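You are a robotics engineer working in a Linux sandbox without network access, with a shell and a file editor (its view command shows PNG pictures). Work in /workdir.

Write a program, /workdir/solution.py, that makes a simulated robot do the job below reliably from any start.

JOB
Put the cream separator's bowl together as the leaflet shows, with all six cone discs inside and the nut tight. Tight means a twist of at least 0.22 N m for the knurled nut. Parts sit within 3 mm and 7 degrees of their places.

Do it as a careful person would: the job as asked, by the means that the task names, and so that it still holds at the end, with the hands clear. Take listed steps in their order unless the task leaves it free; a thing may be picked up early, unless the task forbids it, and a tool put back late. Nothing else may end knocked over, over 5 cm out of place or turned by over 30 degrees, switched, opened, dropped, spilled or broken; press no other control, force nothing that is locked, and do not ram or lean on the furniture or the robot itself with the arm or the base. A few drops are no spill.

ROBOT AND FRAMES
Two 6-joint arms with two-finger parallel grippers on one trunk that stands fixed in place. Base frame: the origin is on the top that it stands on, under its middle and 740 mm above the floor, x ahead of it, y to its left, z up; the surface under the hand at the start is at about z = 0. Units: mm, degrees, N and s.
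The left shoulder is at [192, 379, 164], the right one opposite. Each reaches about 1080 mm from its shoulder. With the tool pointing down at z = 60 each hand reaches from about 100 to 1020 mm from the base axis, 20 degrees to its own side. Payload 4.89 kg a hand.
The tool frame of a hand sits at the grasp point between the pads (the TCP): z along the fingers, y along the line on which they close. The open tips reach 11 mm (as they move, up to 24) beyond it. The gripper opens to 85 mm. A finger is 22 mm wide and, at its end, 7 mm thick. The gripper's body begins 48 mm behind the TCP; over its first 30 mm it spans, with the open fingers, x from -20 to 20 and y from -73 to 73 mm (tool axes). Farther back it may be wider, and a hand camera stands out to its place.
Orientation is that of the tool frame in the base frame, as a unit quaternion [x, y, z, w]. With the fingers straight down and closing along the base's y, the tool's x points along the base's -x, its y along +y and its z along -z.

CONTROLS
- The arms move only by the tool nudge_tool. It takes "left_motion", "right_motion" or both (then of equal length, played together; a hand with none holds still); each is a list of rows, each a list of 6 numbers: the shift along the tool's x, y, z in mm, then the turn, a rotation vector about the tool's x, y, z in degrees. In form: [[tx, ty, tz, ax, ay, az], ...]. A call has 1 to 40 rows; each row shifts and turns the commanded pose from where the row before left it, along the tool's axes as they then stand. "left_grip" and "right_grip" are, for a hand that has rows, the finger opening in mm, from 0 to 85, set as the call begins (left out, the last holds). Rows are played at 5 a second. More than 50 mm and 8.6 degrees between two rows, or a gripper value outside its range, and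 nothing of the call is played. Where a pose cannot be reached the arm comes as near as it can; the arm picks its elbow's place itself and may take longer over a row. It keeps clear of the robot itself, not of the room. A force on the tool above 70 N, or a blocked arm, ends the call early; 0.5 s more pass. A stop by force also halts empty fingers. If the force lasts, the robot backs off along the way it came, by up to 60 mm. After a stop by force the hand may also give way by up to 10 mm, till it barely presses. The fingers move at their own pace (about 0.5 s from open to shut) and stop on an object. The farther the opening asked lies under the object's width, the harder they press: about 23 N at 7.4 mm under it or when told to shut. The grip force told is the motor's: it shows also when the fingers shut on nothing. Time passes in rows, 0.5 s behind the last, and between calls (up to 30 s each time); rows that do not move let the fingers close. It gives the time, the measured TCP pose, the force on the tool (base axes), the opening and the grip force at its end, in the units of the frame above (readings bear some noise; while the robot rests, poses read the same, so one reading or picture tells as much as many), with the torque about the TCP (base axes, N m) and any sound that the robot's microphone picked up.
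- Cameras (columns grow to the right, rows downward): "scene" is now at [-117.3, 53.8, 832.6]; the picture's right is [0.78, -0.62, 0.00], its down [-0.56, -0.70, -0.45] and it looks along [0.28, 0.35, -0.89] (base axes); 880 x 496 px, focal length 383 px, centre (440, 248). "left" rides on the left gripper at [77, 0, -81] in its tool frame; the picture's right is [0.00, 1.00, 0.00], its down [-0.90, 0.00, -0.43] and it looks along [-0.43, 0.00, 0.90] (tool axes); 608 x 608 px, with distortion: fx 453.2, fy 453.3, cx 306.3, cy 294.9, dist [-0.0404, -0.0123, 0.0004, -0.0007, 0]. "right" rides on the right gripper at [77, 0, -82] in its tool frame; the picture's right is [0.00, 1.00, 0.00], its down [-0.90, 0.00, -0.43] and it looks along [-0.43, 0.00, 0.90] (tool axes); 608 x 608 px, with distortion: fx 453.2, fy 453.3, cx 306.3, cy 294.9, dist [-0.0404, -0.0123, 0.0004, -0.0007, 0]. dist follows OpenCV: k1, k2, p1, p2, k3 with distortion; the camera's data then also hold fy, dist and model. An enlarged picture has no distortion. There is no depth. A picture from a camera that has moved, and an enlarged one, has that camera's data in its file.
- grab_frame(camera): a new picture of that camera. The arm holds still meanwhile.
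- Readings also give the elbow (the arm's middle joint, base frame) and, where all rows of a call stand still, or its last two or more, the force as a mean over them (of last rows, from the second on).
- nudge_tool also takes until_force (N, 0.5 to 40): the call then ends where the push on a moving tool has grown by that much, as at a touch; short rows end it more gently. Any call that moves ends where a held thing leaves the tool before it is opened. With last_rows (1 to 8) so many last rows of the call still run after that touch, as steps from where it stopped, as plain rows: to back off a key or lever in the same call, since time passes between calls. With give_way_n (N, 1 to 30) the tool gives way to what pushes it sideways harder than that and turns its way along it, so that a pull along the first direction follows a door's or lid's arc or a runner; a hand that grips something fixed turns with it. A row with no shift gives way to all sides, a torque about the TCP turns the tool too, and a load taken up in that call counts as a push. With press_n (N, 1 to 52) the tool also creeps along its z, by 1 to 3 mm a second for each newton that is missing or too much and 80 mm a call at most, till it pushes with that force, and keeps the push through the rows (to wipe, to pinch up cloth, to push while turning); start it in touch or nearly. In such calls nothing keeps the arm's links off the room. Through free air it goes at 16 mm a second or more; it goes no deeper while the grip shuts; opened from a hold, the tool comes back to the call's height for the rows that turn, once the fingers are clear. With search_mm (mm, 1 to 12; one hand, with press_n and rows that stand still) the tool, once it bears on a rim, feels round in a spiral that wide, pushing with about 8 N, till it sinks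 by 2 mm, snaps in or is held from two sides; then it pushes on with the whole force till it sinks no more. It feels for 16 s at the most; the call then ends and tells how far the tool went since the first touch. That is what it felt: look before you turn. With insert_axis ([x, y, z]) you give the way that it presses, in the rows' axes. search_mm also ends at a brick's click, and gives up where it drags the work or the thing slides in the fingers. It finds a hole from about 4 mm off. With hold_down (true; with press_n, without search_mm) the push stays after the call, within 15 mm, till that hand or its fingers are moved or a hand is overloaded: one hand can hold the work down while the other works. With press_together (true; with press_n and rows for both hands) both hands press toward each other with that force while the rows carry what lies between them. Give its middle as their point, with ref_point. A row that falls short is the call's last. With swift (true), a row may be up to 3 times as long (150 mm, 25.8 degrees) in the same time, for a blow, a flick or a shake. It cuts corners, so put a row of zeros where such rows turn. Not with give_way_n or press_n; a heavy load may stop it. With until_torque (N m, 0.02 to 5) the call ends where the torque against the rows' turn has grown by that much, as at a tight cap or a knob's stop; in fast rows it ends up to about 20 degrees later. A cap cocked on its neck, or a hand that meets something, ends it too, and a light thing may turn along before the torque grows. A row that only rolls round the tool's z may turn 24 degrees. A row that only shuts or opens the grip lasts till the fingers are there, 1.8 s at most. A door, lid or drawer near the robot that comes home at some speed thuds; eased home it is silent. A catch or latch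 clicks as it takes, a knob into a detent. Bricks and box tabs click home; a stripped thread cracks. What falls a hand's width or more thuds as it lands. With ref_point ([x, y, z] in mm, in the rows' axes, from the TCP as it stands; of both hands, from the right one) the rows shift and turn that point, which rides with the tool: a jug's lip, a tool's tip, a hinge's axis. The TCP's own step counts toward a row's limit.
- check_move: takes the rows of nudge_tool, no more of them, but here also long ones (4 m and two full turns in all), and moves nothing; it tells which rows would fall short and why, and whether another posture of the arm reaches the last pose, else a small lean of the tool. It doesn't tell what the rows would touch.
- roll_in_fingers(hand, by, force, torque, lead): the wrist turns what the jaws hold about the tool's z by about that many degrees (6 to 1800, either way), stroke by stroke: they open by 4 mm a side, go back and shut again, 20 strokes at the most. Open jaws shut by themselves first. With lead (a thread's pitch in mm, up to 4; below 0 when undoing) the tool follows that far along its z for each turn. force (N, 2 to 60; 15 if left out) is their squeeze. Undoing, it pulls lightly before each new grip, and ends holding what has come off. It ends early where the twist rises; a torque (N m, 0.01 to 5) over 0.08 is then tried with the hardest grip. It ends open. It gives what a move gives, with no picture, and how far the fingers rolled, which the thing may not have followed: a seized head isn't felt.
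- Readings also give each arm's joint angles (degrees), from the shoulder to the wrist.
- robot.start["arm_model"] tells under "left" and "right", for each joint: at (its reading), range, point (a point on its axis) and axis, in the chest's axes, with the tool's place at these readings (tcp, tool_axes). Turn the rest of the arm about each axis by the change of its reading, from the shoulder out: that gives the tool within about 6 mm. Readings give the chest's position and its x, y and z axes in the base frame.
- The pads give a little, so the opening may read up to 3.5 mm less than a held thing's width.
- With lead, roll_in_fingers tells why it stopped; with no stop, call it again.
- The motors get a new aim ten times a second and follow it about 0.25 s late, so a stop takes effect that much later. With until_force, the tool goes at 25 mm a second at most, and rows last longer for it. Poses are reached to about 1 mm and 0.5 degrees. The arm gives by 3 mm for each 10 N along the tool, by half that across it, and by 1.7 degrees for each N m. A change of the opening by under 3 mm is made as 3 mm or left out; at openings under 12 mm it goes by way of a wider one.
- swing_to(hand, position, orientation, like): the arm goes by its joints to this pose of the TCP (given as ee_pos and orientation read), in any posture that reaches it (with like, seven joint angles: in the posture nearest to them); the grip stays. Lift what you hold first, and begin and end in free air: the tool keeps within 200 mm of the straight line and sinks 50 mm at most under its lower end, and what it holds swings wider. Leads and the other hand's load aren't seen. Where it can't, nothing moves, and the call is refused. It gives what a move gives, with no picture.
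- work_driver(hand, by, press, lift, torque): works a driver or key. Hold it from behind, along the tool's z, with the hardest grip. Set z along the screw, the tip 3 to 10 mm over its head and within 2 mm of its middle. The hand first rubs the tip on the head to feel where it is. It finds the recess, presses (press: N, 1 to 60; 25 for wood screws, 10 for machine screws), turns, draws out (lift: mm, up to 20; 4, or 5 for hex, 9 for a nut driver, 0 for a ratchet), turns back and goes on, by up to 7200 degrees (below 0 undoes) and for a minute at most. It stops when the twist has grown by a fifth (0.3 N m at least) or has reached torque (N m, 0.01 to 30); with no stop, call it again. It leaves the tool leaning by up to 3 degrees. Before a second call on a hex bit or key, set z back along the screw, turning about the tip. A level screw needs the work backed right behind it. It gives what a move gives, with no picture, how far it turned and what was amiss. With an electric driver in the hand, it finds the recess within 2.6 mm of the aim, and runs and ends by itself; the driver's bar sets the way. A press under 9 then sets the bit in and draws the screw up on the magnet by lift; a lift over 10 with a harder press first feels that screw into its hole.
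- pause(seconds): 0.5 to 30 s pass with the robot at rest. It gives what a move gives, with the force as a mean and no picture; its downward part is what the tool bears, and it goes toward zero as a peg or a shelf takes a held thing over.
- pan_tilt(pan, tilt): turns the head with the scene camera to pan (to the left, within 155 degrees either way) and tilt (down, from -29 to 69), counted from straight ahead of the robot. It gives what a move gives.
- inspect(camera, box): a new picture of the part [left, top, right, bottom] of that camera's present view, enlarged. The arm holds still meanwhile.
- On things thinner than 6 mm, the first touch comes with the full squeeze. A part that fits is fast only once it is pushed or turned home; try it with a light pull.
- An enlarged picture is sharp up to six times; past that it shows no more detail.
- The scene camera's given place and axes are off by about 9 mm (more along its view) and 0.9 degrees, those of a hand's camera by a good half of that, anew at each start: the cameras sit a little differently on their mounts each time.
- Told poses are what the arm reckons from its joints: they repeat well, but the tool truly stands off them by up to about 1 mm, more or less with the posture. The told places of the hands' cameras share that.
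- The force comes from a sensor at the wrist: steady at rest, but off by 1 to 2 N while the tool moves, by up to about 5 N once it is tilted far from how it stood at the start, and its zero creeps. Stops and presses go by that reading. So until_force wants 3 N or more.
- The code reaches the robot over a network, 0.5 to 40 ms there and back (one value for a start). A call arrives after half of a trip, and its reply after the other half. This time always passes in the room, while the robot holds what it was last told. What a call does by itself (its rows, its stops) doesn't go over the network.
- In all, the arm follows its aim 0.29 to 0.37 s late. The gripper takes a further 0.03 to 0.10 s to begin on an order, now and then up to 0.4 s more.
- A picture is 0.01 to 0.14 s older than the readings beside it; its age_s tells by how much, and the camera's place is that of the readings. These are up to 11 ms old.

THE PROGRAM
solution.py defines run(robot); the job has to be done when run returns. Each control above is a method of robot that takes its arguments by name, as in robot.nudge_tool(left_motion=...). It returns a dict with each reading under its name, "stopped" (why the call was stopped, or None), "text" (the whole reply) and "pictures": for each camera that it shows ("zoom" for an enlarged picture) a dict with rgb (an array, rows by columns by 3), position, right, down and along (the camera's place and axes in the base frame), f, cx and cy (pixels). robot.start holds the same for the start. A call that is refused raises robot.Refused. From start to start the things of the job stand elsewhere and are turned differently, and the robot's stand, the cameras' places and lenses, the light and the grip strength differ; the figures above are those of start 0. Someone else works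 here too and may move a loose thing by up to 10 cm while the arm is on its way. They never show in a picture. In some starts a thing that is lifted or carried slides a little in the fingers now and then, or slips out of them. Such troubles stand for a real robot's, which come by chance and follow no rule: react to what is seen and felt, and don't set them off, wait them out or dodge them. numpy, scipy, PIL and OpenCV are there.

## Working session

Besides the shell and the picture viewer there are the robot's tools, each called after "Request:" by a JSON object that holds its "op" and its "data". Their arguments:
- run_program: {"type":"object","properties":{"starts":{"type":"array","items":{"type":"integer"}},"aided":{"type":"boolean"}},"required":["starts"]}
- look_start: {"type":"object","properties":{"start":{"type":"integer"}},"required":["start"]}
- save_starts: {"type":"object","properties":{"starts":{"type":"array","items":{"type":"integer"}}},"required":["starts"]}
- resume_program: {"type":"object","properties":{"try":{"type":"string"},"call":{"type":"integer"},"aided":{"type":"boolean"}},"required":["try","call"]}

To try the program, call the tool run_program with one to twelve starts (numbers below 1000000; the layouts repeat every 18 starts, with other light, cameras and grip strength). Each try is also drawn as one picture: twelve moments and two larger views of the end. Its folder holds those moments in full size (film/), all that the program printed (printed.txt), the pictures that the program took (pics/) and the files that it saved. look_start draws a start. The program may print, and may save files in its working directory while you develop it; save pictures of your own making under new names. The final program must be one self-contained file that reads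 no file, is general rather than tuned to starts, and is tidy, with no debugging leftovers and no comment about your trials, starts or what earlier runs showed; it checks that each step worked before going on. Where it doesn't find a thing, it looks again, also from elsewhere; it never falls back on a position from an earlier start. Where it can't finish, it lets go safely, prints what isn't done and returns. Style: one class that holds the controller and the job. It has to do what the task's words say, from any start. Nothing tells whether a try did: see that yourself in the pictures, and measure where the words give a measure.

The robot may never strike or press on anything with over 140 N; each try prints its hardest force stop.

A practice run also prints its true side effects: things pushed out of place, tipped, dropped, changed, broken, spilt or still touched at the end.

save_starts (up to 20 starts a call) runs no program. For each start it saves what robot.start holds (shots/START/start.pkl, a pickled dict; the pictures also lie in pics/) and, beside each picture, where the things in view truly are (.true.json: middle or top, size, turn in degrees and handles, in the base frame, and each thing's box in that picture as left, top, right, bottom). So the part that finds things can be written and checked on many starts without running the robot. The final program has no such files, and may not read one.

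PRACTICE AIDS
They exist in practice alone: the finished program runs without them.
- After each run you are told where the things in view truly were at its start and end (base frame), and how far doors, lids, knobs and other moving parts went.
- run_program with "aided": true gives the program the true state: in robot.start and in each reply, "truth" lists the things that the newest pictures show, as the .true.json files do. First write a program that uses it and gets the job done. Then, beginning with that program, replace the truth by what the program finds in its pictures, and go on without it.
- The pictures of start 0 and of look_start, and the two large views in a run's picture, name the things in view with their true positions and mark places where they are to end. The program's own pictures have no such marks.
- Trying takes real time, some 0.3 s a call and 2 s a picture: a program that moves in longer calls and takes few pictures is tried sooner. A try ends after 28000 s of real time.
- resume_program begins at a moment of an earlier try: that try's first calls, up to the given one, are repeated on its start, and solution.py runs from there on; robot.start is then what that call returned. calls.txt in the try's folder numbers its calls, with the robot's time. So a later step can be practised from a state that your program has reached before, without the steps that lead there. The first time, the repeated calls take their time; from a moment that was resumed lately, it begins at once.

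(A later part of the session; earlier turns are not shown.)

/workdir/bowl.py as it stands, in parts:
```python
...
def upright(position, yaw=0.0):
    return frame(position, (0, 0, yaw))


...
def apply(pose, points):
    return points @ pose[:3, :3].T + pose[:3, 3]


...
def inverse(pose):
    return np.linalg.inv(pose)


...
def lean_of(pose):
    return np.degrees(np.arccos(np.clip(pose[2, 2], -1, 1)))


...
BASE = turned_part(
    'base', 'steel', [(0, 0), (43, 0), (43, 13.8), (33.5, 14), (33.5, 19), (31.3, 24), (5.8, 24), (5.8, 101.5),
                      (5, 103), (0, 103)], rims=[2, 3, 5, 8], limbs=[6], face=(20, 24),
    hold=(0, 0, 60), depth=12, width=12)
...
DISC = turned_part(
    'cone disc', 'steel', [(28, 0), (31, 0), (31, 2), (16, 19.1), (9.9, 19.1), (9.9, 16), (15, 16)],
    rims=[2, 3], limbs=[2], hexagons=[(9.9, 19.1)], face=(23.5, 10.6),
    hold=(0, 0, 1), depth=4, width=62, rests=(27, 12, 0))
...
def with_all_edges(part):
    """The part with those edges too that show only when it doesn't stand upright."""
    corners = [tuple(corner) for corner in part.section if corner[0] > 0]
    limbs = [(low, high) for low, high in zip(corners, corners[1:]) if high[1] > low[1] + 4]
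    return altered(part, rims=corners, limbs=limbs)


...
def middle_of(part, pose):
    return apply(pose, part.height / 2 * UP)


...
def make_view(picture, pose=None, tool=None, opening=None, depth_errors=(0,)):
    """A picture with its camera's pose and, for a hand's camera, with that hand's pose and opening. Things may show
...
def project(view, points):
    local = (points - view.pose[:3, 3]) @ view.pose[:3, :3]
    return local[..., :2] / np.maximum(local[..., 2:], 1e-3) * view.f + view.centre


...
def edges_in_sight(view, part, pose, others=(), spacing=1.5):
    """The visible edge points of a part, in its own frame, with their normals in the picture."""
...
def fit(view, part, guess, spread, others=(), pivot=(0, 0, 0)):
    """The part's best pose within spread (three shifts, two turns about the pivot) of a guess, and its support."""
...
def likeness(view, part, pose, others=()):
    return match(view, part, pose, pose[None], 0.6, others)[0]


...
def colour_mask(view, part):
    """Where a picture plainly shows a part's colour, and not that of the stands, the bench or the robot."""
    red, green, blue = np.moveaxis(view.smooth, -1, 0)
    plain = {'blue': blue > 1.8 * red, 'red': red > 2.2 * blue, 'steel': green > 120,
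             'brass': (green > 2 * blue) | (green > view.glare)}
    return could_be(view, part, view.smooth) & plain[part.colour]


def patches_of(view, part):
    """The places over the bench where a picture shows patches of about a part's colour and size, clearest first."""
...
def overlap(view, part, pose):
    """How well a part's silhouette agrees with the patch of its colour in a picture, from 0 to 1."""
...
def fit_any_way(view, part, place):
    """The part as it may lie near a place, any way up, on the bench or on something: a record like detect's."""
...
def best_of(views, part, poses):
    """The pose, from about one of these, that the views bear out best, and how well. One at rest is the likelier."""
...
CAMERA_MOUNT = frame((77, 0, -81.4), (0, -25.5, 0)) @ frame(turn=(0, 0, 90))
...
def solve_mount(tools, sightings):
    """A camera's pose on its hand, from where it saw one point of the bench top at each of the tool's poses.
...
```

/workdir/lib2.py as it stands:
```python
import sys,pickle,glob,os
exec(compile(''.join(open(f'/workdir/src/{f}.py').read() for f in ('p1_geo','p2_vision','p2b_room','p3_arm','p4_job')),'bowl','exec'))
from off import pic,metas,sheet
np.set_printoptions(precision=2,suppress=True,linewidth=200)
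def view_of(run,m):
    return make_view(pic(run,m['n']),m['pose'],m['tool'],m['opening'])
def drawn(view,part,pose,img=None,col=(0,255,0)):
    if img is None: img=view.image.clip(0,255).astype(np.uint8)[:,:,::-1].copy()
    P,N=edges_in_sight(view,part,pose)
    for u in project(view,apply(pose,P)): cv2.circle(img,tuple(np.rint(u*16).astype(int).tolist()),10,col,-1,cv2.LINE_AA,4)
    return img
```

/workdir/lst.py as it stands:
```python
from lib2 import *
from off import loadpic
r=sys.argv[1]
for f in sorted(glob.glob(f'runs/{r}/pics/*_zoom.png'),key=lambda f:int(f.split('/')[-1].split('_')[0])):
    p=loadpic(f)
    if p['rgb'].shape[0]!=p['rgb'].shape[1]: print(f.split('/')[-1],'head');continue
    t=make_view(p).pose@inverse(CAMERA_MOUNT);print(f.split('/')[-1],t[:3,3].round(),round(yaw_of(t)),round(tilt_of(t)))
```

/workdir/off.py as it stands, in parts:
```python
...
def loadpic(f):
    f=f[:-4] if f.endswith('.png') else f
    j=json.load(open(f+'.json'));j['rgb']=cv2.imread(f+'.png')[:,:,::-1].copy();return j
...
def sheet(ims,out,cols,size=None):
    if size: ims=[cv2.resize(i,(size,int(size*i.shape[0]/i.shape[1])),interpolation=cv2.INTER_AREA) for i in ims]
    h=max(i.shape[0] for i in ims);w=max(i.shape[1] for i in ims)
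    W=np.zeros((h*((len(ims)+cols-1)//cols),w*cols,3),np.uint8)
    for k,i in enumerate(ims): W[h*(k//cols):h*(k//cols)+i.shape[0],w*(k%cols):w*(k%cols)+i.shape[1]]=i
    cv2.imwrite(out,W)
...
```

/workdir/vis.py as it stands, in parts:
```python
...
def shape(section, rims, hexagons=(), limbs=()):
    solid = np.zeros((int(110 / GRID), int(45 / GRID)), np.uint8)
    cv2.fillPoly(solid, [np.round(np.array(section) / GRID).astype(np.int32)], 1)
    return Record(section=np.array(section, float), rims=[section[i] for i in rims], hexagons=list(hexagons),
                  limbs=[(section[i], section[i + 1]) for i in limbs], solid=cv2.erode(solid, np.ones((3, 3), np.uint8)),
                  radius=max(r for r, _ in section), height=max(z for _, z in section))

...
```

Request:
{"op": "run_program", "data": {"starts": [432,446,442,440,436,445,449,441], "aided": false}}

```text
start 432: the program ran to its end; ended at 539 s after 270 calls; force stops 0; side effects: none; picture: runs/044_start432/film.png
truly, at the start (base frame, mm): separator bowl base middle [309.0, 484.0, 52.0], turned 132.0 degrees; cone disc middle [345.0, 382.0, 36.0], turned -135.0 degrees; cone disc middle [413.0, 450.0, 36.0], turned -124.0 degrees; cone disc middle [481.0, 518.0, 36.0], turned -113.0 degrees; cone disc middle [413.0, 314.0, 36.0], turned -102.0 degrees; cone disc middle [481.0, 382.0, 36.0], turned -91.0 degrees; cone disc middle [549.0, 450.0, 36.0], turned -80.0 degrees; disc carrier middle [134.0, 245.0, 25.0], turned -168.0 degrees; top disc middle [259.0, 308.0, 17.0], turned 35.0 degrees; sealing ring middle [247.0, 120.0, 17.0], turned -135.0 degrees; bowl hood middle [52.0, 127.0, 36.0], turned -164.0 degrees; knurled nut middle [170.0, 46.0, 8.0],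 turned -113.0 degrees; leaflet middle [534.0, 48.0, 133.0], turned -150.0 degrees
truly, at the end (base frame, mm): separator bowl base middle [311.0, 486.0, 52.0], turned 110.0 degrees; cone disc middle [311.0, 487.0, 35.0], turned 83.0 degrees; cone disc middle [312.0, 487.0, 39.0], turned -157.0 degrees; cone disc middle [312.0, 487.0, 43.0], turned -93.0 degrees; cone disc middle [312.0, 487.0, 51.0], turned -96.0 degrees; cone disc middle [312.0, 487.0, 47.0], turned -155.0 degrees; cone disc middle [312.0, 487.0, 55.0], turned -39.0 degrees; sealing ring middle [311.0, 486.0, 16.0], turned 156.0 degrees; bowl hood middle [311.0, 486.0, 55.0], turned -22.0 degrees; knurled nut middle [311.0, 486.0, 98.0], turned -60.0 degrees
The nut was tightened with 0.32 and 0.41 N m.
The bowl is together and the nut is tight.

start 446: the program ran to its end; ended at 834 s after 355 calls; force stops 0; side effects: none; picture: runs/044_start446/film.png
truly, at the start (base frame, mm): separator bowl base middle [315.0, 231.0, 52.0], turned 73.0 degrees; cone disc middle [345.0, 382.0, 36.0], turned -135.0 degrees; cone disc middle [413.0, 450.0, 36.0], turned -124.0 degrees; cone disc middle [481.0, 518.0, 36.0], turned -113.0 degrees; cone disc middle [413.0, 314.0, 36.0], turned -102.0 degrees; cone disc middle [481.0, 382.0, 36.0], turned -91.0 degrees; cone disc middle [549.0, 450.0, 36.0], turned -80.0 degrees; top disc middle [102.0, 296.0, 17.0], turned 45.0 degrees; sealing ring middle [247.0, 120.0, 17.0], turned -135.0 degrees; bowl hood middle [230.0, -44.0, 36.0], turned -92.0 degrees; knurled nut middle [20.0, 258.0, 8.0], turned -148.0 degrees; leaflet middle [567.0, 139.0, 133.0], turned -130.0 degrees
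truly, at the end (base frame, mm): separator bowl base middle [316.0, 232.0, 52.0], turned 8.0 degrees; cone disc middle [316.0, 231.0, 47.0], turned -140.0 degrees; cone disc middle [317.0, 231.0, 51.0], turned 159.0 degrees; cone disc middle [316.0, 231.0, 43.0], turned -81.0 degrees; cone disc middle [316.0, 231.0, 55.0], turned -141.0 degrees; sealing ring middle [317.0, 232.0, 16.0], turned 166.0 degrees; bowl hood middle [316.0, 231.0, 55.0], turned 66.0 degrees; knurled nut middle [316.0, 232.0, 98.0], turned 66.0 degrees; leaflet middle [568.0, 137.0, 133.0], turned -131.0 degrees
Step 7: the cone disc slipped out of the fingers.
Step 8: the left hand cannot get at the cone disc.
Step 8: neither hand can get at the cone disc.
Step 8: neither hand can get at the cone disc.
Step 8: the fingers shut on 54 mm, not on the cone disc.
Step 8: the fingers shut on 53 mm, not on the cone disc.
The nut was tightened with 0.38 and 0.36 N m.
The bowl is together and the nut is tight.

start 442: the program ran to its end; ended at 556 s after 274 calls; force stops 0; side effects: none; picture: runs/044_start442/film.png
truly, at the start (base frame, mm): separator bowl base middle [273.0, 19.0, 52.0], turned 5.0 degrees; cone disc middle [224.0, 164.0, 36.0], turned -90.0 degrees; cone disc middle [224.0, 260.0, 36.0], turned -79.0 degrees; cone disc middle [320.0, 164.0, 36.0], turned -57.0 degrees; cone disc middle [320.0, 260.0, 36.0], turned -46.0 degrees; cone disc middle [320.0, 356.0, 36.0], turned -35.0 degrees; disc carrier middle [184.0, -111.0, 25.0], turned 48.0 degrees; top disc middle [139.0, 38.0, 17.0], turned -113.0 degrees; sealing ring middle [340.0, -90.0, 17.0], turned -90.0 degrees; bowl hood middle [372.0, -333.0, 36.0], turned 42.0 degrees; knurled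 nut middle [282.0, -205.0, 8.0], turned 55.0 degrees; leaflet middle [575.0, 122.0, 133.0], turned -76.0 degrees
truly, at the end (base frame, mm): separator bowl base middle [276.0, 21.0, 52.0], turned -45.0 degrees; sealing ring middle [277.0, 20.0, 16.0], turned -152.0 degrees; bowl hood middle [277.0, 20.0, 55.0], turned -130.0 degrees; knurled nut middle [276.0, 21.0, 98.0], turned 31.0 degrees; leaflet middle [575.0, 122.0, 133.0], turned -76.0 degrees
The nut was tightened with 0.44 and 0.41 N m.
The bowl is together and the nut is tight.

start 440: the program ran to its end; ended at 661 s after 308 calls; force stops 0; side effects: none; picture: runs/044_start440/film.png
truly, at the start (base frame, mm): cone disc middle [345.0, 382.0, 36.0], turned -135.0 degrees; cone disc middle [413.0, 450.0, 36.0], turned -124.0 degrees; cone disc middle [481.0, 518.0, 36.0], turned -113.0 degrees; cone disc middle [413.0, 314.0, 36.0], turned -102.0 degrees; cone disc middle [481.0, 382.0, 36.0], turned -91.0 degrees; cone disc middle [549.0, 450.0, 36.0], turned -80.0 degrees; top disc middle [-26.0, 193.0, 17.0], turned 70.0 degrees; sealing ring middle [247.0, 120.0, 17.0], turned -135.0 degrees; bowl hood middle [118.0, 227.0, 36.0], turned -70.0 degrees; knurled nut middle [278.0, 246.0, 8.0], turned -26.0 degrees; leaflet middle [588.0, 142.0, 133.0], turned -139.0 degrees
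truly, at the end (base frame, mm): separator bowl base middle [121.0, 119.0, 52.0], turned -32.0 degrees; cone disc middle [121.0, 119.0, 39.0], turned 174.0 degrees; cone disc middle [121.0, 119.0, 47.0], turned 172.0 degrees; cone disc middle [121.0, 119.0, 43.0], turned -8.0 degrees; cone disc middle [121.0, 119.0, 35.0], turned 174.0 degrees; cone disc middle [121.0, 118.0, 51.0], turned 173.0 degrees; cone disc middle [121.0, 118.0, 55.0], turned 172.0 degrees; sealing ring middle [121.0, 119.0, 16.0], turned -76.0 degrees; bowl hood middle [121.0, 120.0, 55.0], turned -123.0 degrees; knurled nut middle [121.0, 119.0, 98.0], turned 26.0 degrees
Step 2: the disc carrier stuck 9 mm above its place.
The nut was tightened with 0.39 and 0.38 N m.
The bowl is together and the nut is tight.

start 436: the program ran to its end; ended at 787 s after 329 calls; force stops 0; side effects: none; picture: runs/044_start436/film.png
truly, at the start (base frame, mm): separator bowl base middle [140.0, 316.0, 52.0], turned 85.0 degrees; cone disc middle [345.0, 382.0, 36.0], turned -135.0 degrees; cone disc middle [413.0, 450.0, 36.0], turned -124.0 degrees; cone disc middle [481.0, 518.0, 36.0], turned -113.0 degrees; cone disc middle [413.0, 314.0, 36.0], turned -102.0 degrees; cone disc middle [481.0, 382.0, 36.0], turned -91.0 degrees; cone disc middle [549.0, 450.0, 36.0], turned -80.0 degrees; disc carrier middle [352.0, 157.0, 25.0], turned -45.0 degrees; top disc middle [129.0, 10.0, 17.0], turned 152.0 degrees; sealing ring middle [247.0, 118.0, 17.0], turned -133.0 degrees; bowl hood middle [81.0, 112.0, 36.0], turned 111.0 degrees; knurled nut middle [297.0, 205.0, 8.0], turned 75.0 degrees; leaflet middle [554.0, 81.0, 133.0], turned -125.0 degrees
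truly, at the end (base frame, mm): separator bowl base middle [199.0, -63.0, 52.0], turned 175.0 degrees; cone disc middle [198.0, -62.0, 39.0], turned 149.0 degrees; cone disc middle [198.0, -62.0, 51.0], turned 149.0 degrees; cone disc middle [198.0, -62.0, 55.0], turned 90.0 degrees; cone disc middle [199.0, -62.0, 35.0], turned 151.0 degrees; cone disc middle [198.0, -62.0, 43.0], turned -91.0 degrees; cone disc middle [198.0, -62.0, 47.0], turned 149.0 degrees; disc carrier middle [198.0, -62.0, 49.0], turned -150.0 degrees; sealing ring middle [199.0, -62.0, 16.0], turned 24.0 degrees; bowl hood middle [199.0, -62.0, 55.0], turned 111.0 degrees; knurled nut middle [199.0, -63.0, 98.0], turned 160.0 degrees; leaflet middle [554.0, 81.0, 133.0], turned -125.0 degrees
Step 1: the left hand was stopped in row 5 (left hand): the arm was blocked (upper arm on something outside); the commanded pose is now the measured one.
The nut was tightened with 0.39 and 0.37 N m.
The bowl is together and the nut is tight.

start 445: the program ran to its end; ended at 762 s after 343 calls; force stops 0; side effects: none; picture: runs/044_start445/film.png
truly, at the start (base frame, mm): separator bowl base middle [171.0, 162.0, 52.0], turned 162.0 degrees; cone disc middle [224.0, 264.0, 36.0], turned -90.0 degrees; cone disc middle [320.0, 264.0, 36.0], turned -57.0 degrees; cone disc middle [320.0, 360.0, 36.0], turned -46.0 degrees; cone disc middle [320.0, 456.0, 36.0], turned -35.0 degrees; disc carrier middle [317.0, 148.0, 25.0], turned -91.0 degrees; top disc middle [178.0, 51.0, 17.0], turned 86.0 degrees; sealing ring middle [340.0, 10.0, 17.0], turned -90.0 degrees; bowl hood middle [299.0, -203.0, 36.0], turned -28.0 degrees; knurled nut middle [218.0, -46.0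, 8.0], turned -87.0 degrees; leaflet middle [572.0, 283.0, 133.0], turned -83.0 degrees
truly, at the end (base frame, mm): separator bowl base middle [172.0, 164.0, 52.0], turned 117.0 degrees; cone disc middle [172.0, 164.0, 39.0], turned -90.0 degrees; cone disc middle [172.0, 164.0, 43.0], turned -90.0 degrees; cone disc middle [172.0, 164.0, 51.0], turned 90.0 degrees; sealing ring middle [172.0, 163.0, 16.0], turned 170.0 degrees; bowl hood middle [173.0, 163.0, 55.0], turned -43.0 degrees; knurled nut middle [172.0, 164.0, 98.0], turned -100.0 degrees; leaflet middle [572.0, 283.0, 133.0], turned -83.0 degrees
Step 10: the base is no longer where it was seen.
Step 10: the fingers shut on 0 mm, not on the hood.
Step 10: the hood is no longer where it was seen.
The nut was tightened with 0.41 and 0.36 N m.
The bowl is together and the nut is tight.

start 449: the program ran to its end; ended at 629 s after 309 calls; force stops 0; side effects: none; picture: runs/044_start449/film.png
truly, at the start (base frame, mm): separator bowl base middle [157.0, 283.0, 52.0], turned -150.0 degrees; cone disc middle [310.0, 346.0, 36.0], turned -135.0 degrees; cone disc middle [378.0, 414.0, 36.0], turned -124.0 degrees; cone disc middle [445.0, 482.0, 36.0], turned -113.0 degrees; cone disc middle [378.0, 279.0, 36.0], turned -102.0 degrees; cone disc middle [445.0, 346.0, 36.0], turned -91.0 degrees; cone disc middle [513.0, 414.0, 36.0], turned -80.0 degrees; disc carrier middle [248.0, 217.0, 25.0], turned 96.0 degrees; top disc middle [101.0, 137.0, 17.0], turned 13.0 degrees; sealing ring middle [212.0, 85.0, 17.0], turned -135.0 degrees; bowl hood middle [131.0, -62.0, 36.0], turned -134.0 degrees; knurled nut middle [-26.0, 105.0, 8.0], turned -128.0 degrees;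 leaflet middle [442.0, -26.0, 133.0], turned -140.0 degrees
truly, at the end (base frame, mm): separator bowl base middle [220.0, 220.0, 52.0], turned -151.0 degrees; cone disc middle [220.0, 220.0, 39.0], turned -150.0 degrees; cone disc middle [220.0, 220.0, 51.0], turned -91.0 degrees; cone disc middle [220.0, 220.0, 55.0], turned -31.0 degrees; cone disc middle [220.0, 220.0, 35.0], turned -30.0 degrees; cone disc middle [220.0, 220.0, 43.0], turned 150.0 degrees; cone disc middle [220.0, 220.0, 47.0], turned -31.0 degrees; disc carrier middle [220.0, 220.0, 49.0], turned 89.0 degrees; top disc middle [220.0, 220.0, 66.0], turned 45.0 degrees; sealing ring middle [219.0, 221.0, 16.0], turned 178.0 degrees; bowl hood middle [219.0, 220.0, 55.0], turned -130.0 degrees; knurled nut middle [220.0, 220.0, 98.0], turned -146.0 degrees; leaflet middle [442.0, -26.0, 133.0], turned -140.0 degrees
Step 10: the hood stuck 6 mm above its place.
The nut was tightened with 0.27 and 0.35 N m.
The bowl is together and the nut is tight.

start 441: the program ran to its end; ended at 921 s after 344 calls; force stops 0; side effects: sb disc5 is still touched; picture: runs/044_start441/film.png
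truly, at the start (base frame, mm): separator bowl base middle [341.0, 196.0, 52.0], turned -112.0 degrees; cone disc middle [345.0, 382.0, 36.0], turned -135.0 degrees; cone disc middle [413.0, 450.0, 36.0], turned -124.0 degrees; cone disc middle [481.0, 518.0, 36.0], turned -113.0 degrees; cone disc middle [413.0, 314.0, 36.0], turned -102.0 degrees; cone disc middle [481.0, 382.0, 36.0], turned -91.0 degrees; cone disc middle [549.0, 450.0, 36.0], turned -80.0 degrees; disc carrier middle [114.0, 157.0, 25.0], turned -35.0 degrees; top disc middle [15.0, 216.0, 17.0], turned 37.0 degrees; sealing ring middle [247.0, 120.0, 17.0], turned -135.0 degrees; bowl hood middle [223.0, 301.0, 36.0], turned -151.0 degrees; knurled nut middle [101.0, 49.0, 8.0], turned -157.0 degrees; leaflet middle [562.0, 82.0, 133.0], turned -131.0 degrees
truly, at the end (base frame, mm): separator bowl base middle [341.0, 196.0, 52.0], turned -112.0 degrees; cone disc middle [341.0, 196.0, 43.0], turned -121.0 degrees; cone disc middle [340.0, 196.0, 47.0], turned -180.0 degrees; cone disc middle [341.0, 196.0, 51.0], turned 180.0 degrees; cone disc middle [340.0, 197.0, 35.0], turned 1.0 degrees; cone disc middle [341.0, 196.0, 39.0], turned -61.0 degrees; cone disc middle [140.0, 157.0, 18.0], turned -150.0 degrees; disc carrier middle [341.0, 196.0, 49.0], turned -60.0 degrees; top disc middle [15.0, 216.0, 17.0], turned 37.0 degrees; sealing ring middle [341.0, 197.0, 17.0], turned -106.0 degrees; bowl hood middle [223.0, 301.0, 36.0], turned -151.0 degrees; knurled nut middle [101.0, 49.0, 8.0], turned -157.0 degrees; leaflet middle [562.0, 82.0, 133.0], turned -131.0 degrees
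Step 6: the cone disc slipped out of the fingers.
Step 8: the cone disc is no longer where it was seen.
Step 8: the cone disc is nowhere to be seen.
Step 8: the cone disc is nowhere to be seen.
Step 8: the cone disc is nowhere to be seen.
Step 8: the cone disc is no longer where it was seen.
Step 8: the cone disc is no longer where it was seen.
Step 8: the cone disc is no longer where it was seen.
Step 8: the cone disc is no longer where it was seen.
Step 8: the cone disc cannot be made out in the fingers.
Step 8: the cone disc cannot be made out in the fingers.
Step 8: the cone disc met something on its way down.
Step 8: the cone disc cannot be made out in the fingers.
Not done: cone disc, top disc, hood, nut
```

```bash
cd /workdir && python3 lst.py 044_start441 | awk '{printf "%s | ", $0} END{print ""}' | sed 's/_zoom.png//g; s/  */ /g'; grep -v nudge runs/044_start441/calls.txt | awk '{printf "%s@%s%s ",$1,$2,substr($4,1,2)}'
```

```text
007 head | 008 head | 009 head | 012 head | 015 head | 018 [275. 304. 216.] -31 0 | 022 [330. 181. 189.] 120 0 | 025 [340. 139. 169.] 90 0 | 027 [340. 195. 260.] 90 0 | 030 [397. 196. 259.] 180 0 | 032 [341. 196. 169.] 180 0 | 035 [340. 253. 170.] -90 0 | 038 [340. 196. 260.] -90 0 | 042 [119. 104. 150.] -10 45 | 050 [249. 120. 151.] 20 45 | 058 [341. 194. 190.] 51 0 | 060 [114. 156. 149.] 30 0 | 068 [291. 166. 173.] 30 0 | 075 [339. 196. 190.] 29 0 | 078 [412. 313. 149.] 90 0 | 085 [397. 205. 141.] -170 0 | 092 [341. 195. 189.] -169 0 | 095 [480. 381. 149.] -150 0 | 102 [389. 224. 142.] -150 0 | 109 [341. 196. 191.] -153 0 | 111 [346. 381. 150.] -110 0 | 118 [350. 252. 142.] -101 0 | 125 [341. 195. 189.] -99 0 | 129 [548. 448. 149.] -70 0 | 138 head | 139 head | 142 [412. 449. 150.] -70 0 | 148 [376. 240. 142.] -130 0 | 155 [340.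 195. 189.] -129 0 | 157 [340. 196. 190.] -69 0 | 160 [481. 517. 150.] -20 0 | 166 [339. 253. 142.] -90 0 | 173 [340. 196. 190.] -90 0 | 178 [ 15. 216. 189.] -85 0 | 180 [ 66. 188. 170.] 150 0 | 182 [ 16. 217. 260.] 150 0 | 184 [ 45. 267. 260.] -120 0 | 186 [ 16. 217. 170.] -120 0 | 189 [-33. 246. 170.] -30 0 | 191 [ 17. 217. 260.] -30 0 | 193 [110. 311. 190.] -60 0 | 195 [ 65. 271. 181.] -120 -20 | 199 head | 201 [ 82. 237. 206.] 126 0 | 203 head | 205 head | 207 [203. 333. 255.] -176 0 | 210 head | 211 head | 213 [166. 290. 172.] -47 0 | 215 [136. 237. 199.] 178 0 | 217 [ 82. 238. 206.] 150 0 | 220 [ 42. 234. 194.] 159 0 | 222 head | 224 [137. 236. 198.] 170 0 | 226 [137. 237. 198.] -54 0 | 228 [136. 237. 198.] 13 0 | 231 head | 232 head | 234 head | 235 head | 237 [178. 218. 300.] -46 0 | 238 head | 239 head | 241 head | 244 [254. 317. 254.] -97 0 | 246 head | 248 [ 19. 300. 233.] 34 0 | 252 [245. 369. 277.] -125 0 | 254 [261. 372. 318.] -82 0 | 260 [214. 650. 375.] -39 0 | 262 head | 264 [ 18. -120. 241.] -95 0 | 267 [ 42. 234. 194.] -2 0 | 269 [166. 290. 172.] -50 0 | 271 head | 272 head | 275 head | 277 head | 284 [275. 303. 215.] -39 0 | 286 head | 288 head | 291 [234. 376. 289.] -23 0 | 292 head | 294 [ 74. 226. 291.] 29 0 | 296 [ 46. 206. 182.] 16 0 | 298 [166. 289. 172.] -137 0 | 300 [234. 376. 289.] -161 0 | 303 [233. 377. 289.] -10 0 | 306 [ 17. -120. 241.] -88 0 | 308 [161. 166. 199.] 164 0 | 311 head | 315 [-125. 273. 191.] -20 0 | 317 [-132. 283. 190.] 40 0 | 320 head | 321 head | 325 [-35. 295. 239.] -23 0 | 326 head | 328 head | 331 [-170. 35. 169.] 83 0 | 335 [255. 317. 253.] -26 0 | 338 [-62. 334. 190.] 64 0 | 340 [-54. 315. 182.] -86 -20 | 342 head | 345 [-35. 295. 238.] -132 0 | 352 [306. 482. 182.] -84 -20 | 354 [291. 556. 190.] -144 0 | 357 head |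 359 [560. 290. 150.] 90 0 | 361 [562. 353. 150.] -172 -6 | 363 head | 365 [560. 290. 150.] 100 0 | 367 [553. 354. 149.] -32 19 | 370 [584. 309. 150.] 83 0 | 376 [360. 249. 145.] -109 0 | 379 [376. 151. 145.] 131 0 | 382 [239. 1. 145.] 10 0 | 388 [376. 151. 145.] 131 0 | 392 [140. 158. 145.] -150 0 | 
1@1.8pa 2@1.8gr 3@3.7pa 4@3.7gr 5@5.3pa 6@5.3gr 7@7.8in 8@8.9in 9@10.3in 10@12.9pa 11@12.9in 12@15.9pa 13@15.9in 15@22.6in 18@33.7in 20@39.2in 22@42.7in 24@51.8in 26@56.7in 28@63.0in 30@68.2in 33@84.0in 39@95.2in 45@109.1in 47@113.0in 53@124.8in 59@135.3in 61@139.9in 67@152.8in 73@162.5in 75@167.2in 81@180.6in 87@190.3in 89@194.5in 95@207.0in 101@216.9in 104@222.0in 112@236.1in 113@243.7in 115@253.2in 121@265.0in 127@274.9in 129@278.4in 131@283.9in 137@295.7in 143@305.5in 147@318.8in 149@324.6in 151@327.1in 153@332.3in 155@335.2in 157@339.4in 159@341.5in 161@345.3in 163@352.3in 165@357.6pa 166@357.6in 168@363.9in 169@366.6pa 170@366.6in 171@369.0pa 172@369.0in 174@373.5in 175@376.9pa 176@376.9in 177@378.4in 179@385.9in 181@392.1in 183@396.3in 185@400.2in 186@403.1pa 187@403.1in 189@407.4in 191@414.3in 193@419.5in 195@421.9in 196@424.1in 197@427.4pa 198@427.4in 199@428.9in 201@433.8in 202@436.1in 203@437.6in 204@440.5pa 205@440.5in 207@446.4in 208@449.6pa 209@449.6in 211@457.8in 214@472.1in 216@477.2in 221@499.3in 222@502.8pa 223@502.8in 225@506.1in 228@516.7in 230@520.5in 232@522.3in 233@523.6in 234@526.1pa 235@526.1in 236@529.2pa 237@529.2in 243@582.0in 244@585.5pa 245@585.5in 246@589.0pa 247@589.0in 249@593.5in 250@595.9in 252@601.7in 254@606.5in 256@614.1in 258@618.8in 260@627.5in 263@637.4in 265@645.3in 267@648.9pa 268@648.9in 271@661.2in 273@667.0in 275@673.3pa 276@673.3in 277@677.1in 280@696.4in 281@700.5in 282@705.5pa 283@705.5in 286@719.2in 289@737.8in 292@754.3in 294@763.5in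 296@768.2in 298@780.4in 304@822.6in 306@827.3in 308@832.3pa 309@832.3in 311@837.8in 313@843.0in 315@844.9in 317@850.1in 319@858.5in 321@866.9in 327@882.3in 330@888.8in 333@894.3in 339@907.9in 342@914.0in 
```

View /workdir/runs/044_start441/film.png

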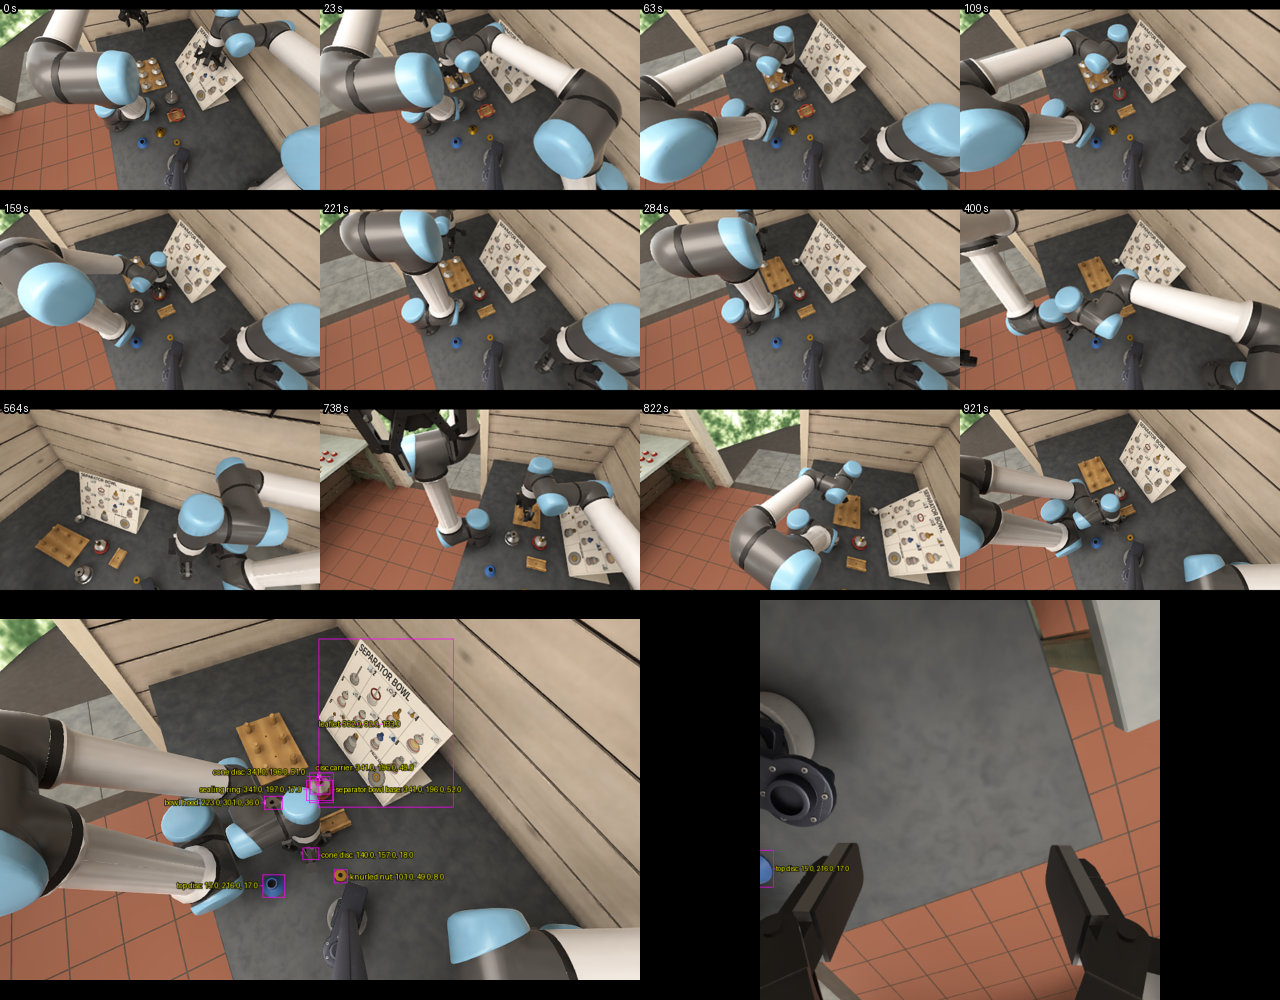

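View /workdir/runs/044_start436/film.png

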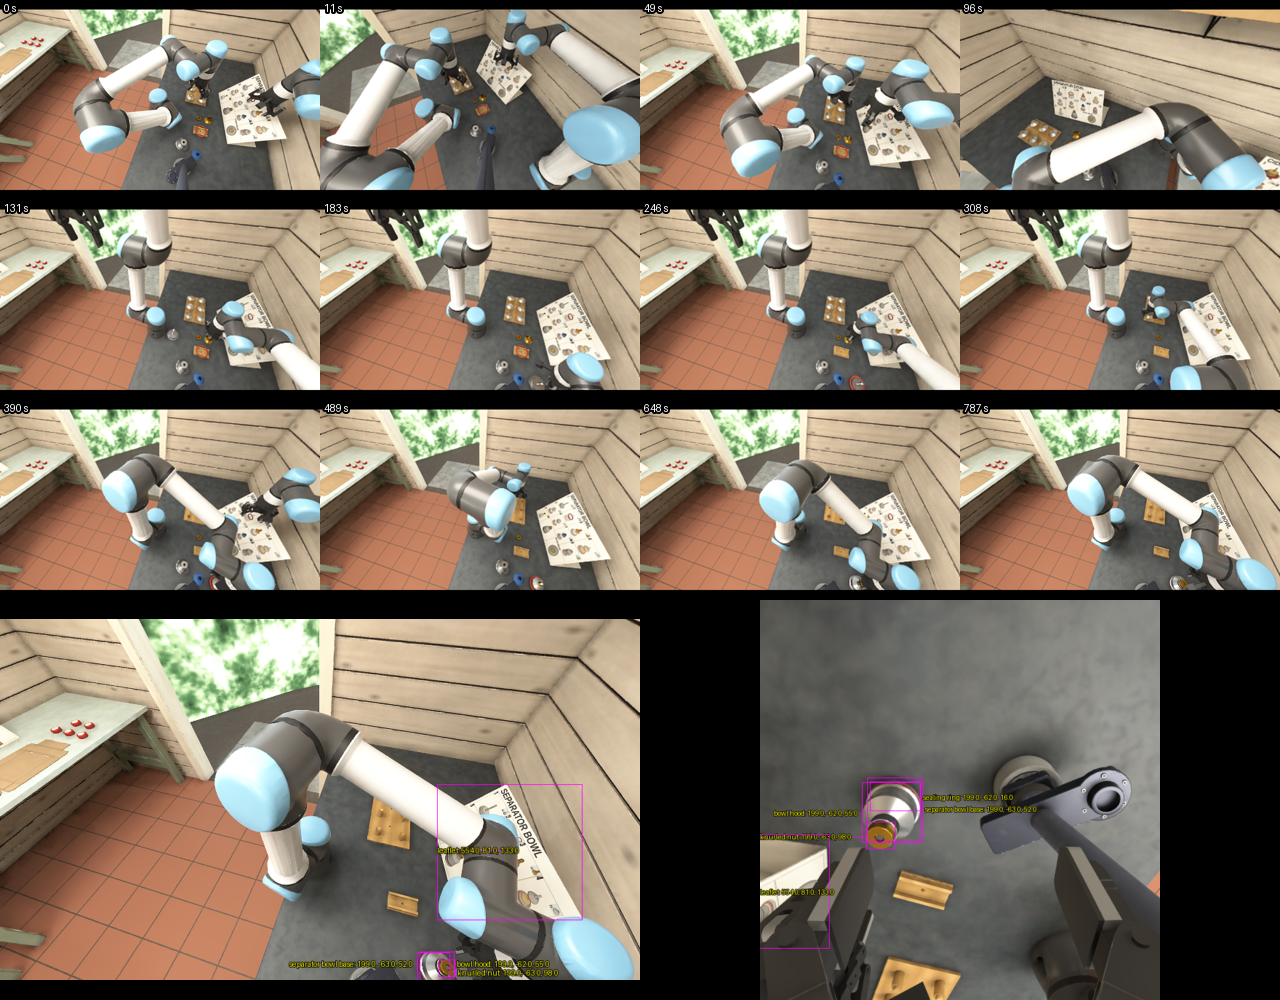

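```bash
cd /workdir && cat > sh.py <<'E'
import sys,glob,cv2
from off import sheet
r,size,cols=sys.argv[1],int(sys.argv[2]),int(sys.argv[3]);ims=[]
for n in sys.argv[4:]:
    a=cv2.imread(glob.glob(f'runs/{r}/pics/{int(n):03d}_*.png')[0]);a=cv2.resize(a,(size,int(size*a.shape[0]/a.shape[1])),interpolation=cv2.INTER_AREA)
    cv2.putText(a,n,(5,22),0,.8,(0,255,0),2);ims.append(a)
sheet(ims,'tmp.png',cols)
E
python3 sh.py 044_start441 380 4 138 139 199 203 129 193 195 357 359 361 365 367 370 376 379 392
```

```text
(no output)
```

View /workdir/tmp.png

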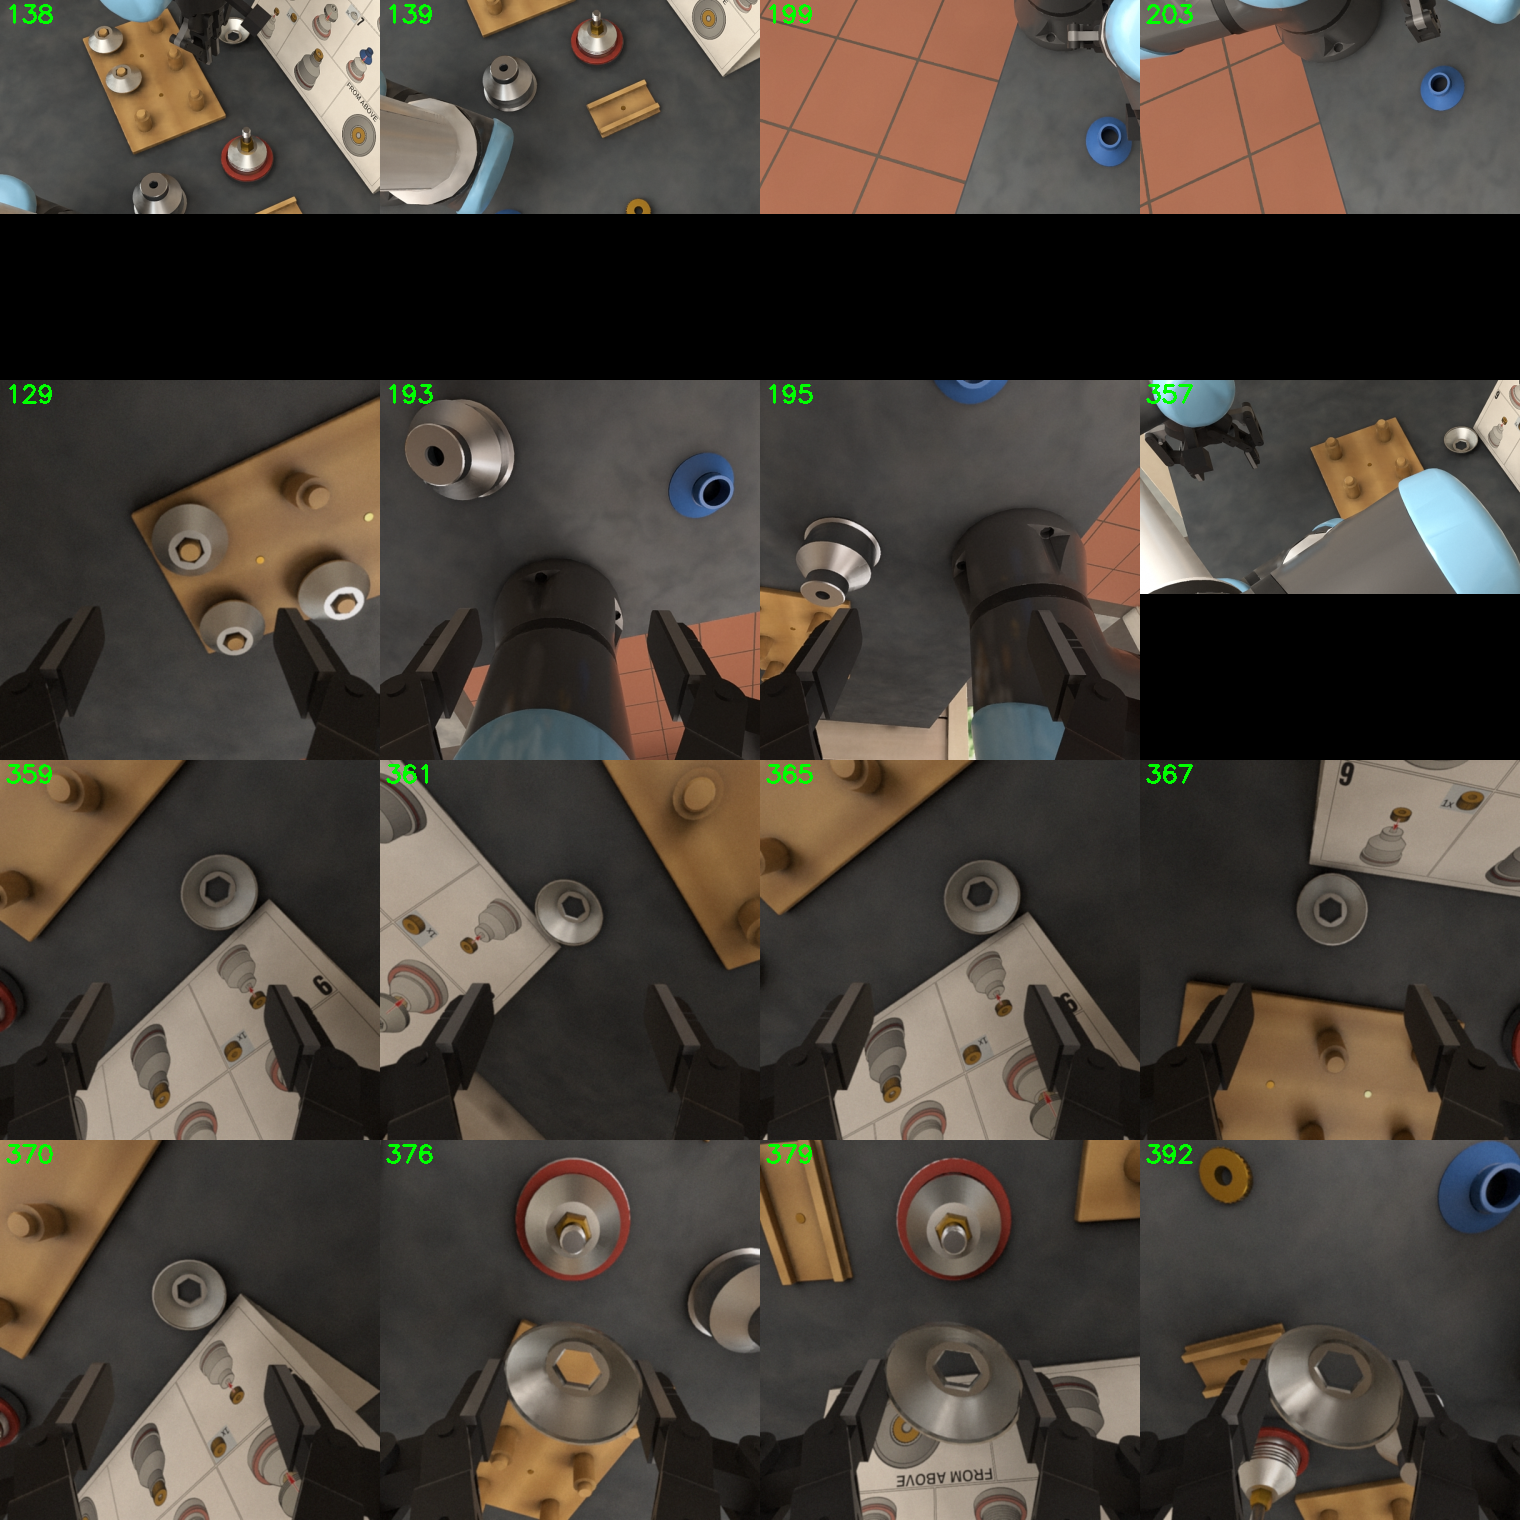

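```bash
cd /workdir && tail -8 runs/044_start441/calls.txt; cat > unaided.py <<'E'
from lib2 import *
from off import loadpic,sheet
class Run:
    def __init__(s,r): s.r=r;s.mount=CAMERA_MOUNT
    def V(s,n,opening=70,mount=None):
        p=loadpic(f'runs/{s.r}/pics/%03d_zoom'%n);cam=make_view(p).pose
        if p['rgb'].shape[0]!=p['rgb'].shape[1]: return make_view(p)
        tool=cam@inverse(CAMERA_MOUNT)
        return make_view(p,tool@(s.mount if mount is None else mount),tool,opening)
    def calib(s,ns,part,place,opening=22):
        views=[s.V(n,opening,CAMERA_MOUNT) for n in ns];places=[np.array(place,float)]*6
        for spread in ((12,12,28,0,0),(6,6,14,0,0),(4,4,10,0,0),(2,2,5,0,0)):
            S=[inverse(v.pose)@fit(v,part,upright(p),spread)[0] for v,p in zip(views,places)]
            s.mount,pl,err=solve_mount([v.tool for v in views],np.array(S)[:,:3,3]);places=[pl]*6
            for v in views: v.pose=v.tool@s.mount
        print('cal',pl,round(err,2),(inverse(CAMERA_MOUNT)@s.mount)[:3,3])
def crop(v,part,pose,h=70,k=3,at=None):
    a=v.image.clip(0,255).astype(np.uint8)[:,:,::-1].copy();u=project(v,middle_of(part,pose) if at is None else at).astype(int).clip(0,v.size-1)
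    a=cv2.copyMakeBorder(a,h,h,h,h,0);c=cv2.resize(a[u[1]:u[1]+2*h,u[0]:u[0]+2*h],None,fx=k,fy=k,interpolation=cv2.INTER_CUBIC)
    P,_=edges_in_sight(v,with_all_edges(part),pose)
    for q in project(v,apply(pose,P)): cv2.circle(c,tuple(((q-u+h+.5)*k).astype(int).tolist()),1,(0,255,0),-1)
    return c
def say(tag,part,p,views): print(tag,middle_of(part,p),'lean %.0f'%lean_of(p),'like',np.array([likeness(v,with_all_edges(part),p) for v in views]),'ovl',np.array([overlap(v,part,p) for v in views]))
E
cat > t441.py <<'E'
from unaided import *
R=Run('044_start441');R.calib((25,27,30,32,35,38),BASE,(341,196,0));pickle.dump(R.mount,open('/tmp/m441.pkl','wb'))
ims=[]
for n in (138,139,357,363):
    v=R.V(n)
    for pl in patches_of(v,DISC)[:6]:
        f=fit_any_way(v,DISC,pl);say(f'head{n} {pl.round()} {f.score:.2f}',DISC,f.pose,[v])
for ns in ((359,361),(365,367)):
    views=[R.V(n) for n in ns];poses=[]
    for v in views:
        f=fit_any_way(v,DISC,np.array([560,290,10.]));say(f'any {f.score:.2f}',DISC,f.pose,views);poses.append(f.pose)
    p,m=best_of(views,DISC,poses);say(f'best {m:.2f}',DISC,p,views)
    ims+=[crop(v,DISC,p) for v in views]
    for v in views:
        u=project(v,middle_of(DISC,p)).astype(int);mk=colour_mask(v,DISC).astype(np.uint8)[u[1]-70:u[1]+70,u[0]-70:u[0]+70]*255;ims.append(cv2.cvtColor(cv2.resize(mk,None,fx=3,fy=3),cv2.COLOR_GRAY2BGR))
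sheet(ims,'tmp.png',4)
E
python3 t441.py
```

```text
337 903.8 s nudge_tool
338 907.9 s nudge_tool
339 907.9 s inspect
340 909.2 s nudge_tool
341 914.0 s nudge_tool
342 914.0 s inspect
343 915.4 s nudge_tool
344 921.0 s nudge_tool
cal [340.05 195.66  -0.  ] 0.16 [ 0.26  1.57 -0.89]
head138 [194. 268.  20.] 0.47 [196.48 275.08  32.  ] lean 63 like [0.33] ovl [0.69]
head138 [389. -22.  20.] 0.52 [348.55 -10.94  59.68] lean 82 like [0.33] ovl [0.77]
head138 [328. 182.  20.] 0.58 [315.31 191.01  18.47] lean 131 like [0.5] ovl [0.64]
head138 [109. 501.  20.] 0.62 [109.07 477.3   44.19] lean 74 like [0.98] ovl [0.9]
head138 [399. 436.  20.] 0.83 [406.62 437.1   22.8 ] lean 1 like [0.8] ovl [0.86]
head138 [578. 198.  20.] 0.62 [570.32 186.84  27.44] lean 107 like [0.7] ovl [0.52]
head139 [329. 181.  20.] 0.57 [313.72 190.35  19.06] lean 130 like [0.5] ovl [0.61]
head139 [ 94. 319.  20.] 0.57 [109.28 309.93  32.43] lean 74 like [0.45] ovl [0.71]
head139 [389. -20.  20.] 0.55 [371.22 -31.85  32.13] lean 81 like [0.57] ovl [0.53]
head139 [211. 274.  20.] 0.57 [213.83 255.89  40.36] lean 100 like [0.47] ovl [0.67]
head139 [453.  61.  20.] 0.69 [410.19  65.84  54.91] lean 71 like [0.75] ovl [0.74]
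head139 [ 93. 440.  20.] 0.60 [110.31 427.54  32.44] lean 72 like [0.64] ovl [0.61]
head357 [224. 330.  20.] 0.29 [220.16 336.    31.52] lean 87 like [0.04] ovl [0.64]
head357 [306. 795.  20.] 0.54 [286.01 767.92  38.02] lean 90 like [0.83] ovl [0.56]
head357 [581. 188.  20.] 0.51 [527.68 180.58  63.21] lean 73 like [0.66] ovl [0.61]
head357 [179. 644.  20.] 0.61 [187.79 650.35  31.66] lean 85 like [0.71] ovl [0.51]
head357 [259. 461.  20.] 0.78 [267.73 451.11  31.15] lean 57 like [0.86] ovl [0.67]
head357 [374. 120.  20.] 0.55 [357.15 127.05  27.23] lean 108 like [0.75] ovl [0.39]
head363 [473. 782.  20.] 0.35 [478.82 764.69  29.58] lean 49 like [0.05] ovl [0.71]
head363 [586. 207.  20.] 0.58 [569.86 205.14  32.43] lean 74 like [0.63] ovl [0.53]
head363 [618. 237.  20.] 0.46 [594.62 240.05  33.14] lean 120 like [0.35] ovl [0.57]
head363 [275. 505.  20.] 0.37 [265.7  501.74  58.98] lean 52 like [0.62] ovl [0.23]
head363 [488.  81.  20.] 0.62 [477.82  70.24  27.58] lean 107 like [0.68] ovl [0.57]
head363 [766. 242.  20.] 0.54 [743.38 250.31  50.16] lean 73 like [0.55] ovl [0.53]
any 0.44 [571.8  296.5   32.44] lean 73 like [0.14 0.13] ovl [0.53 0.61]
any 0.46 [554.32 312.01  41.75] lean 106 like [0.12 0.46] ovl [0.22 0.45]
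best 0.40 [571.66 295.59  26.96] lean 73 like [0.25 0.15] ovl [0.6  0.59]
any 0.41 [568.56 306.83  36.31] lean 50 like [0.37 0.22] ovl [0.45 0.58]
any 0.60 [570.81 296.09  32.44] lean 73 like [0.31 0.35] ovl [0.51 0.65]
best 0.49 [570.46 296.65  29.81] lean 75 like [0.37 0.36] ovl [0.52 0.69]
```

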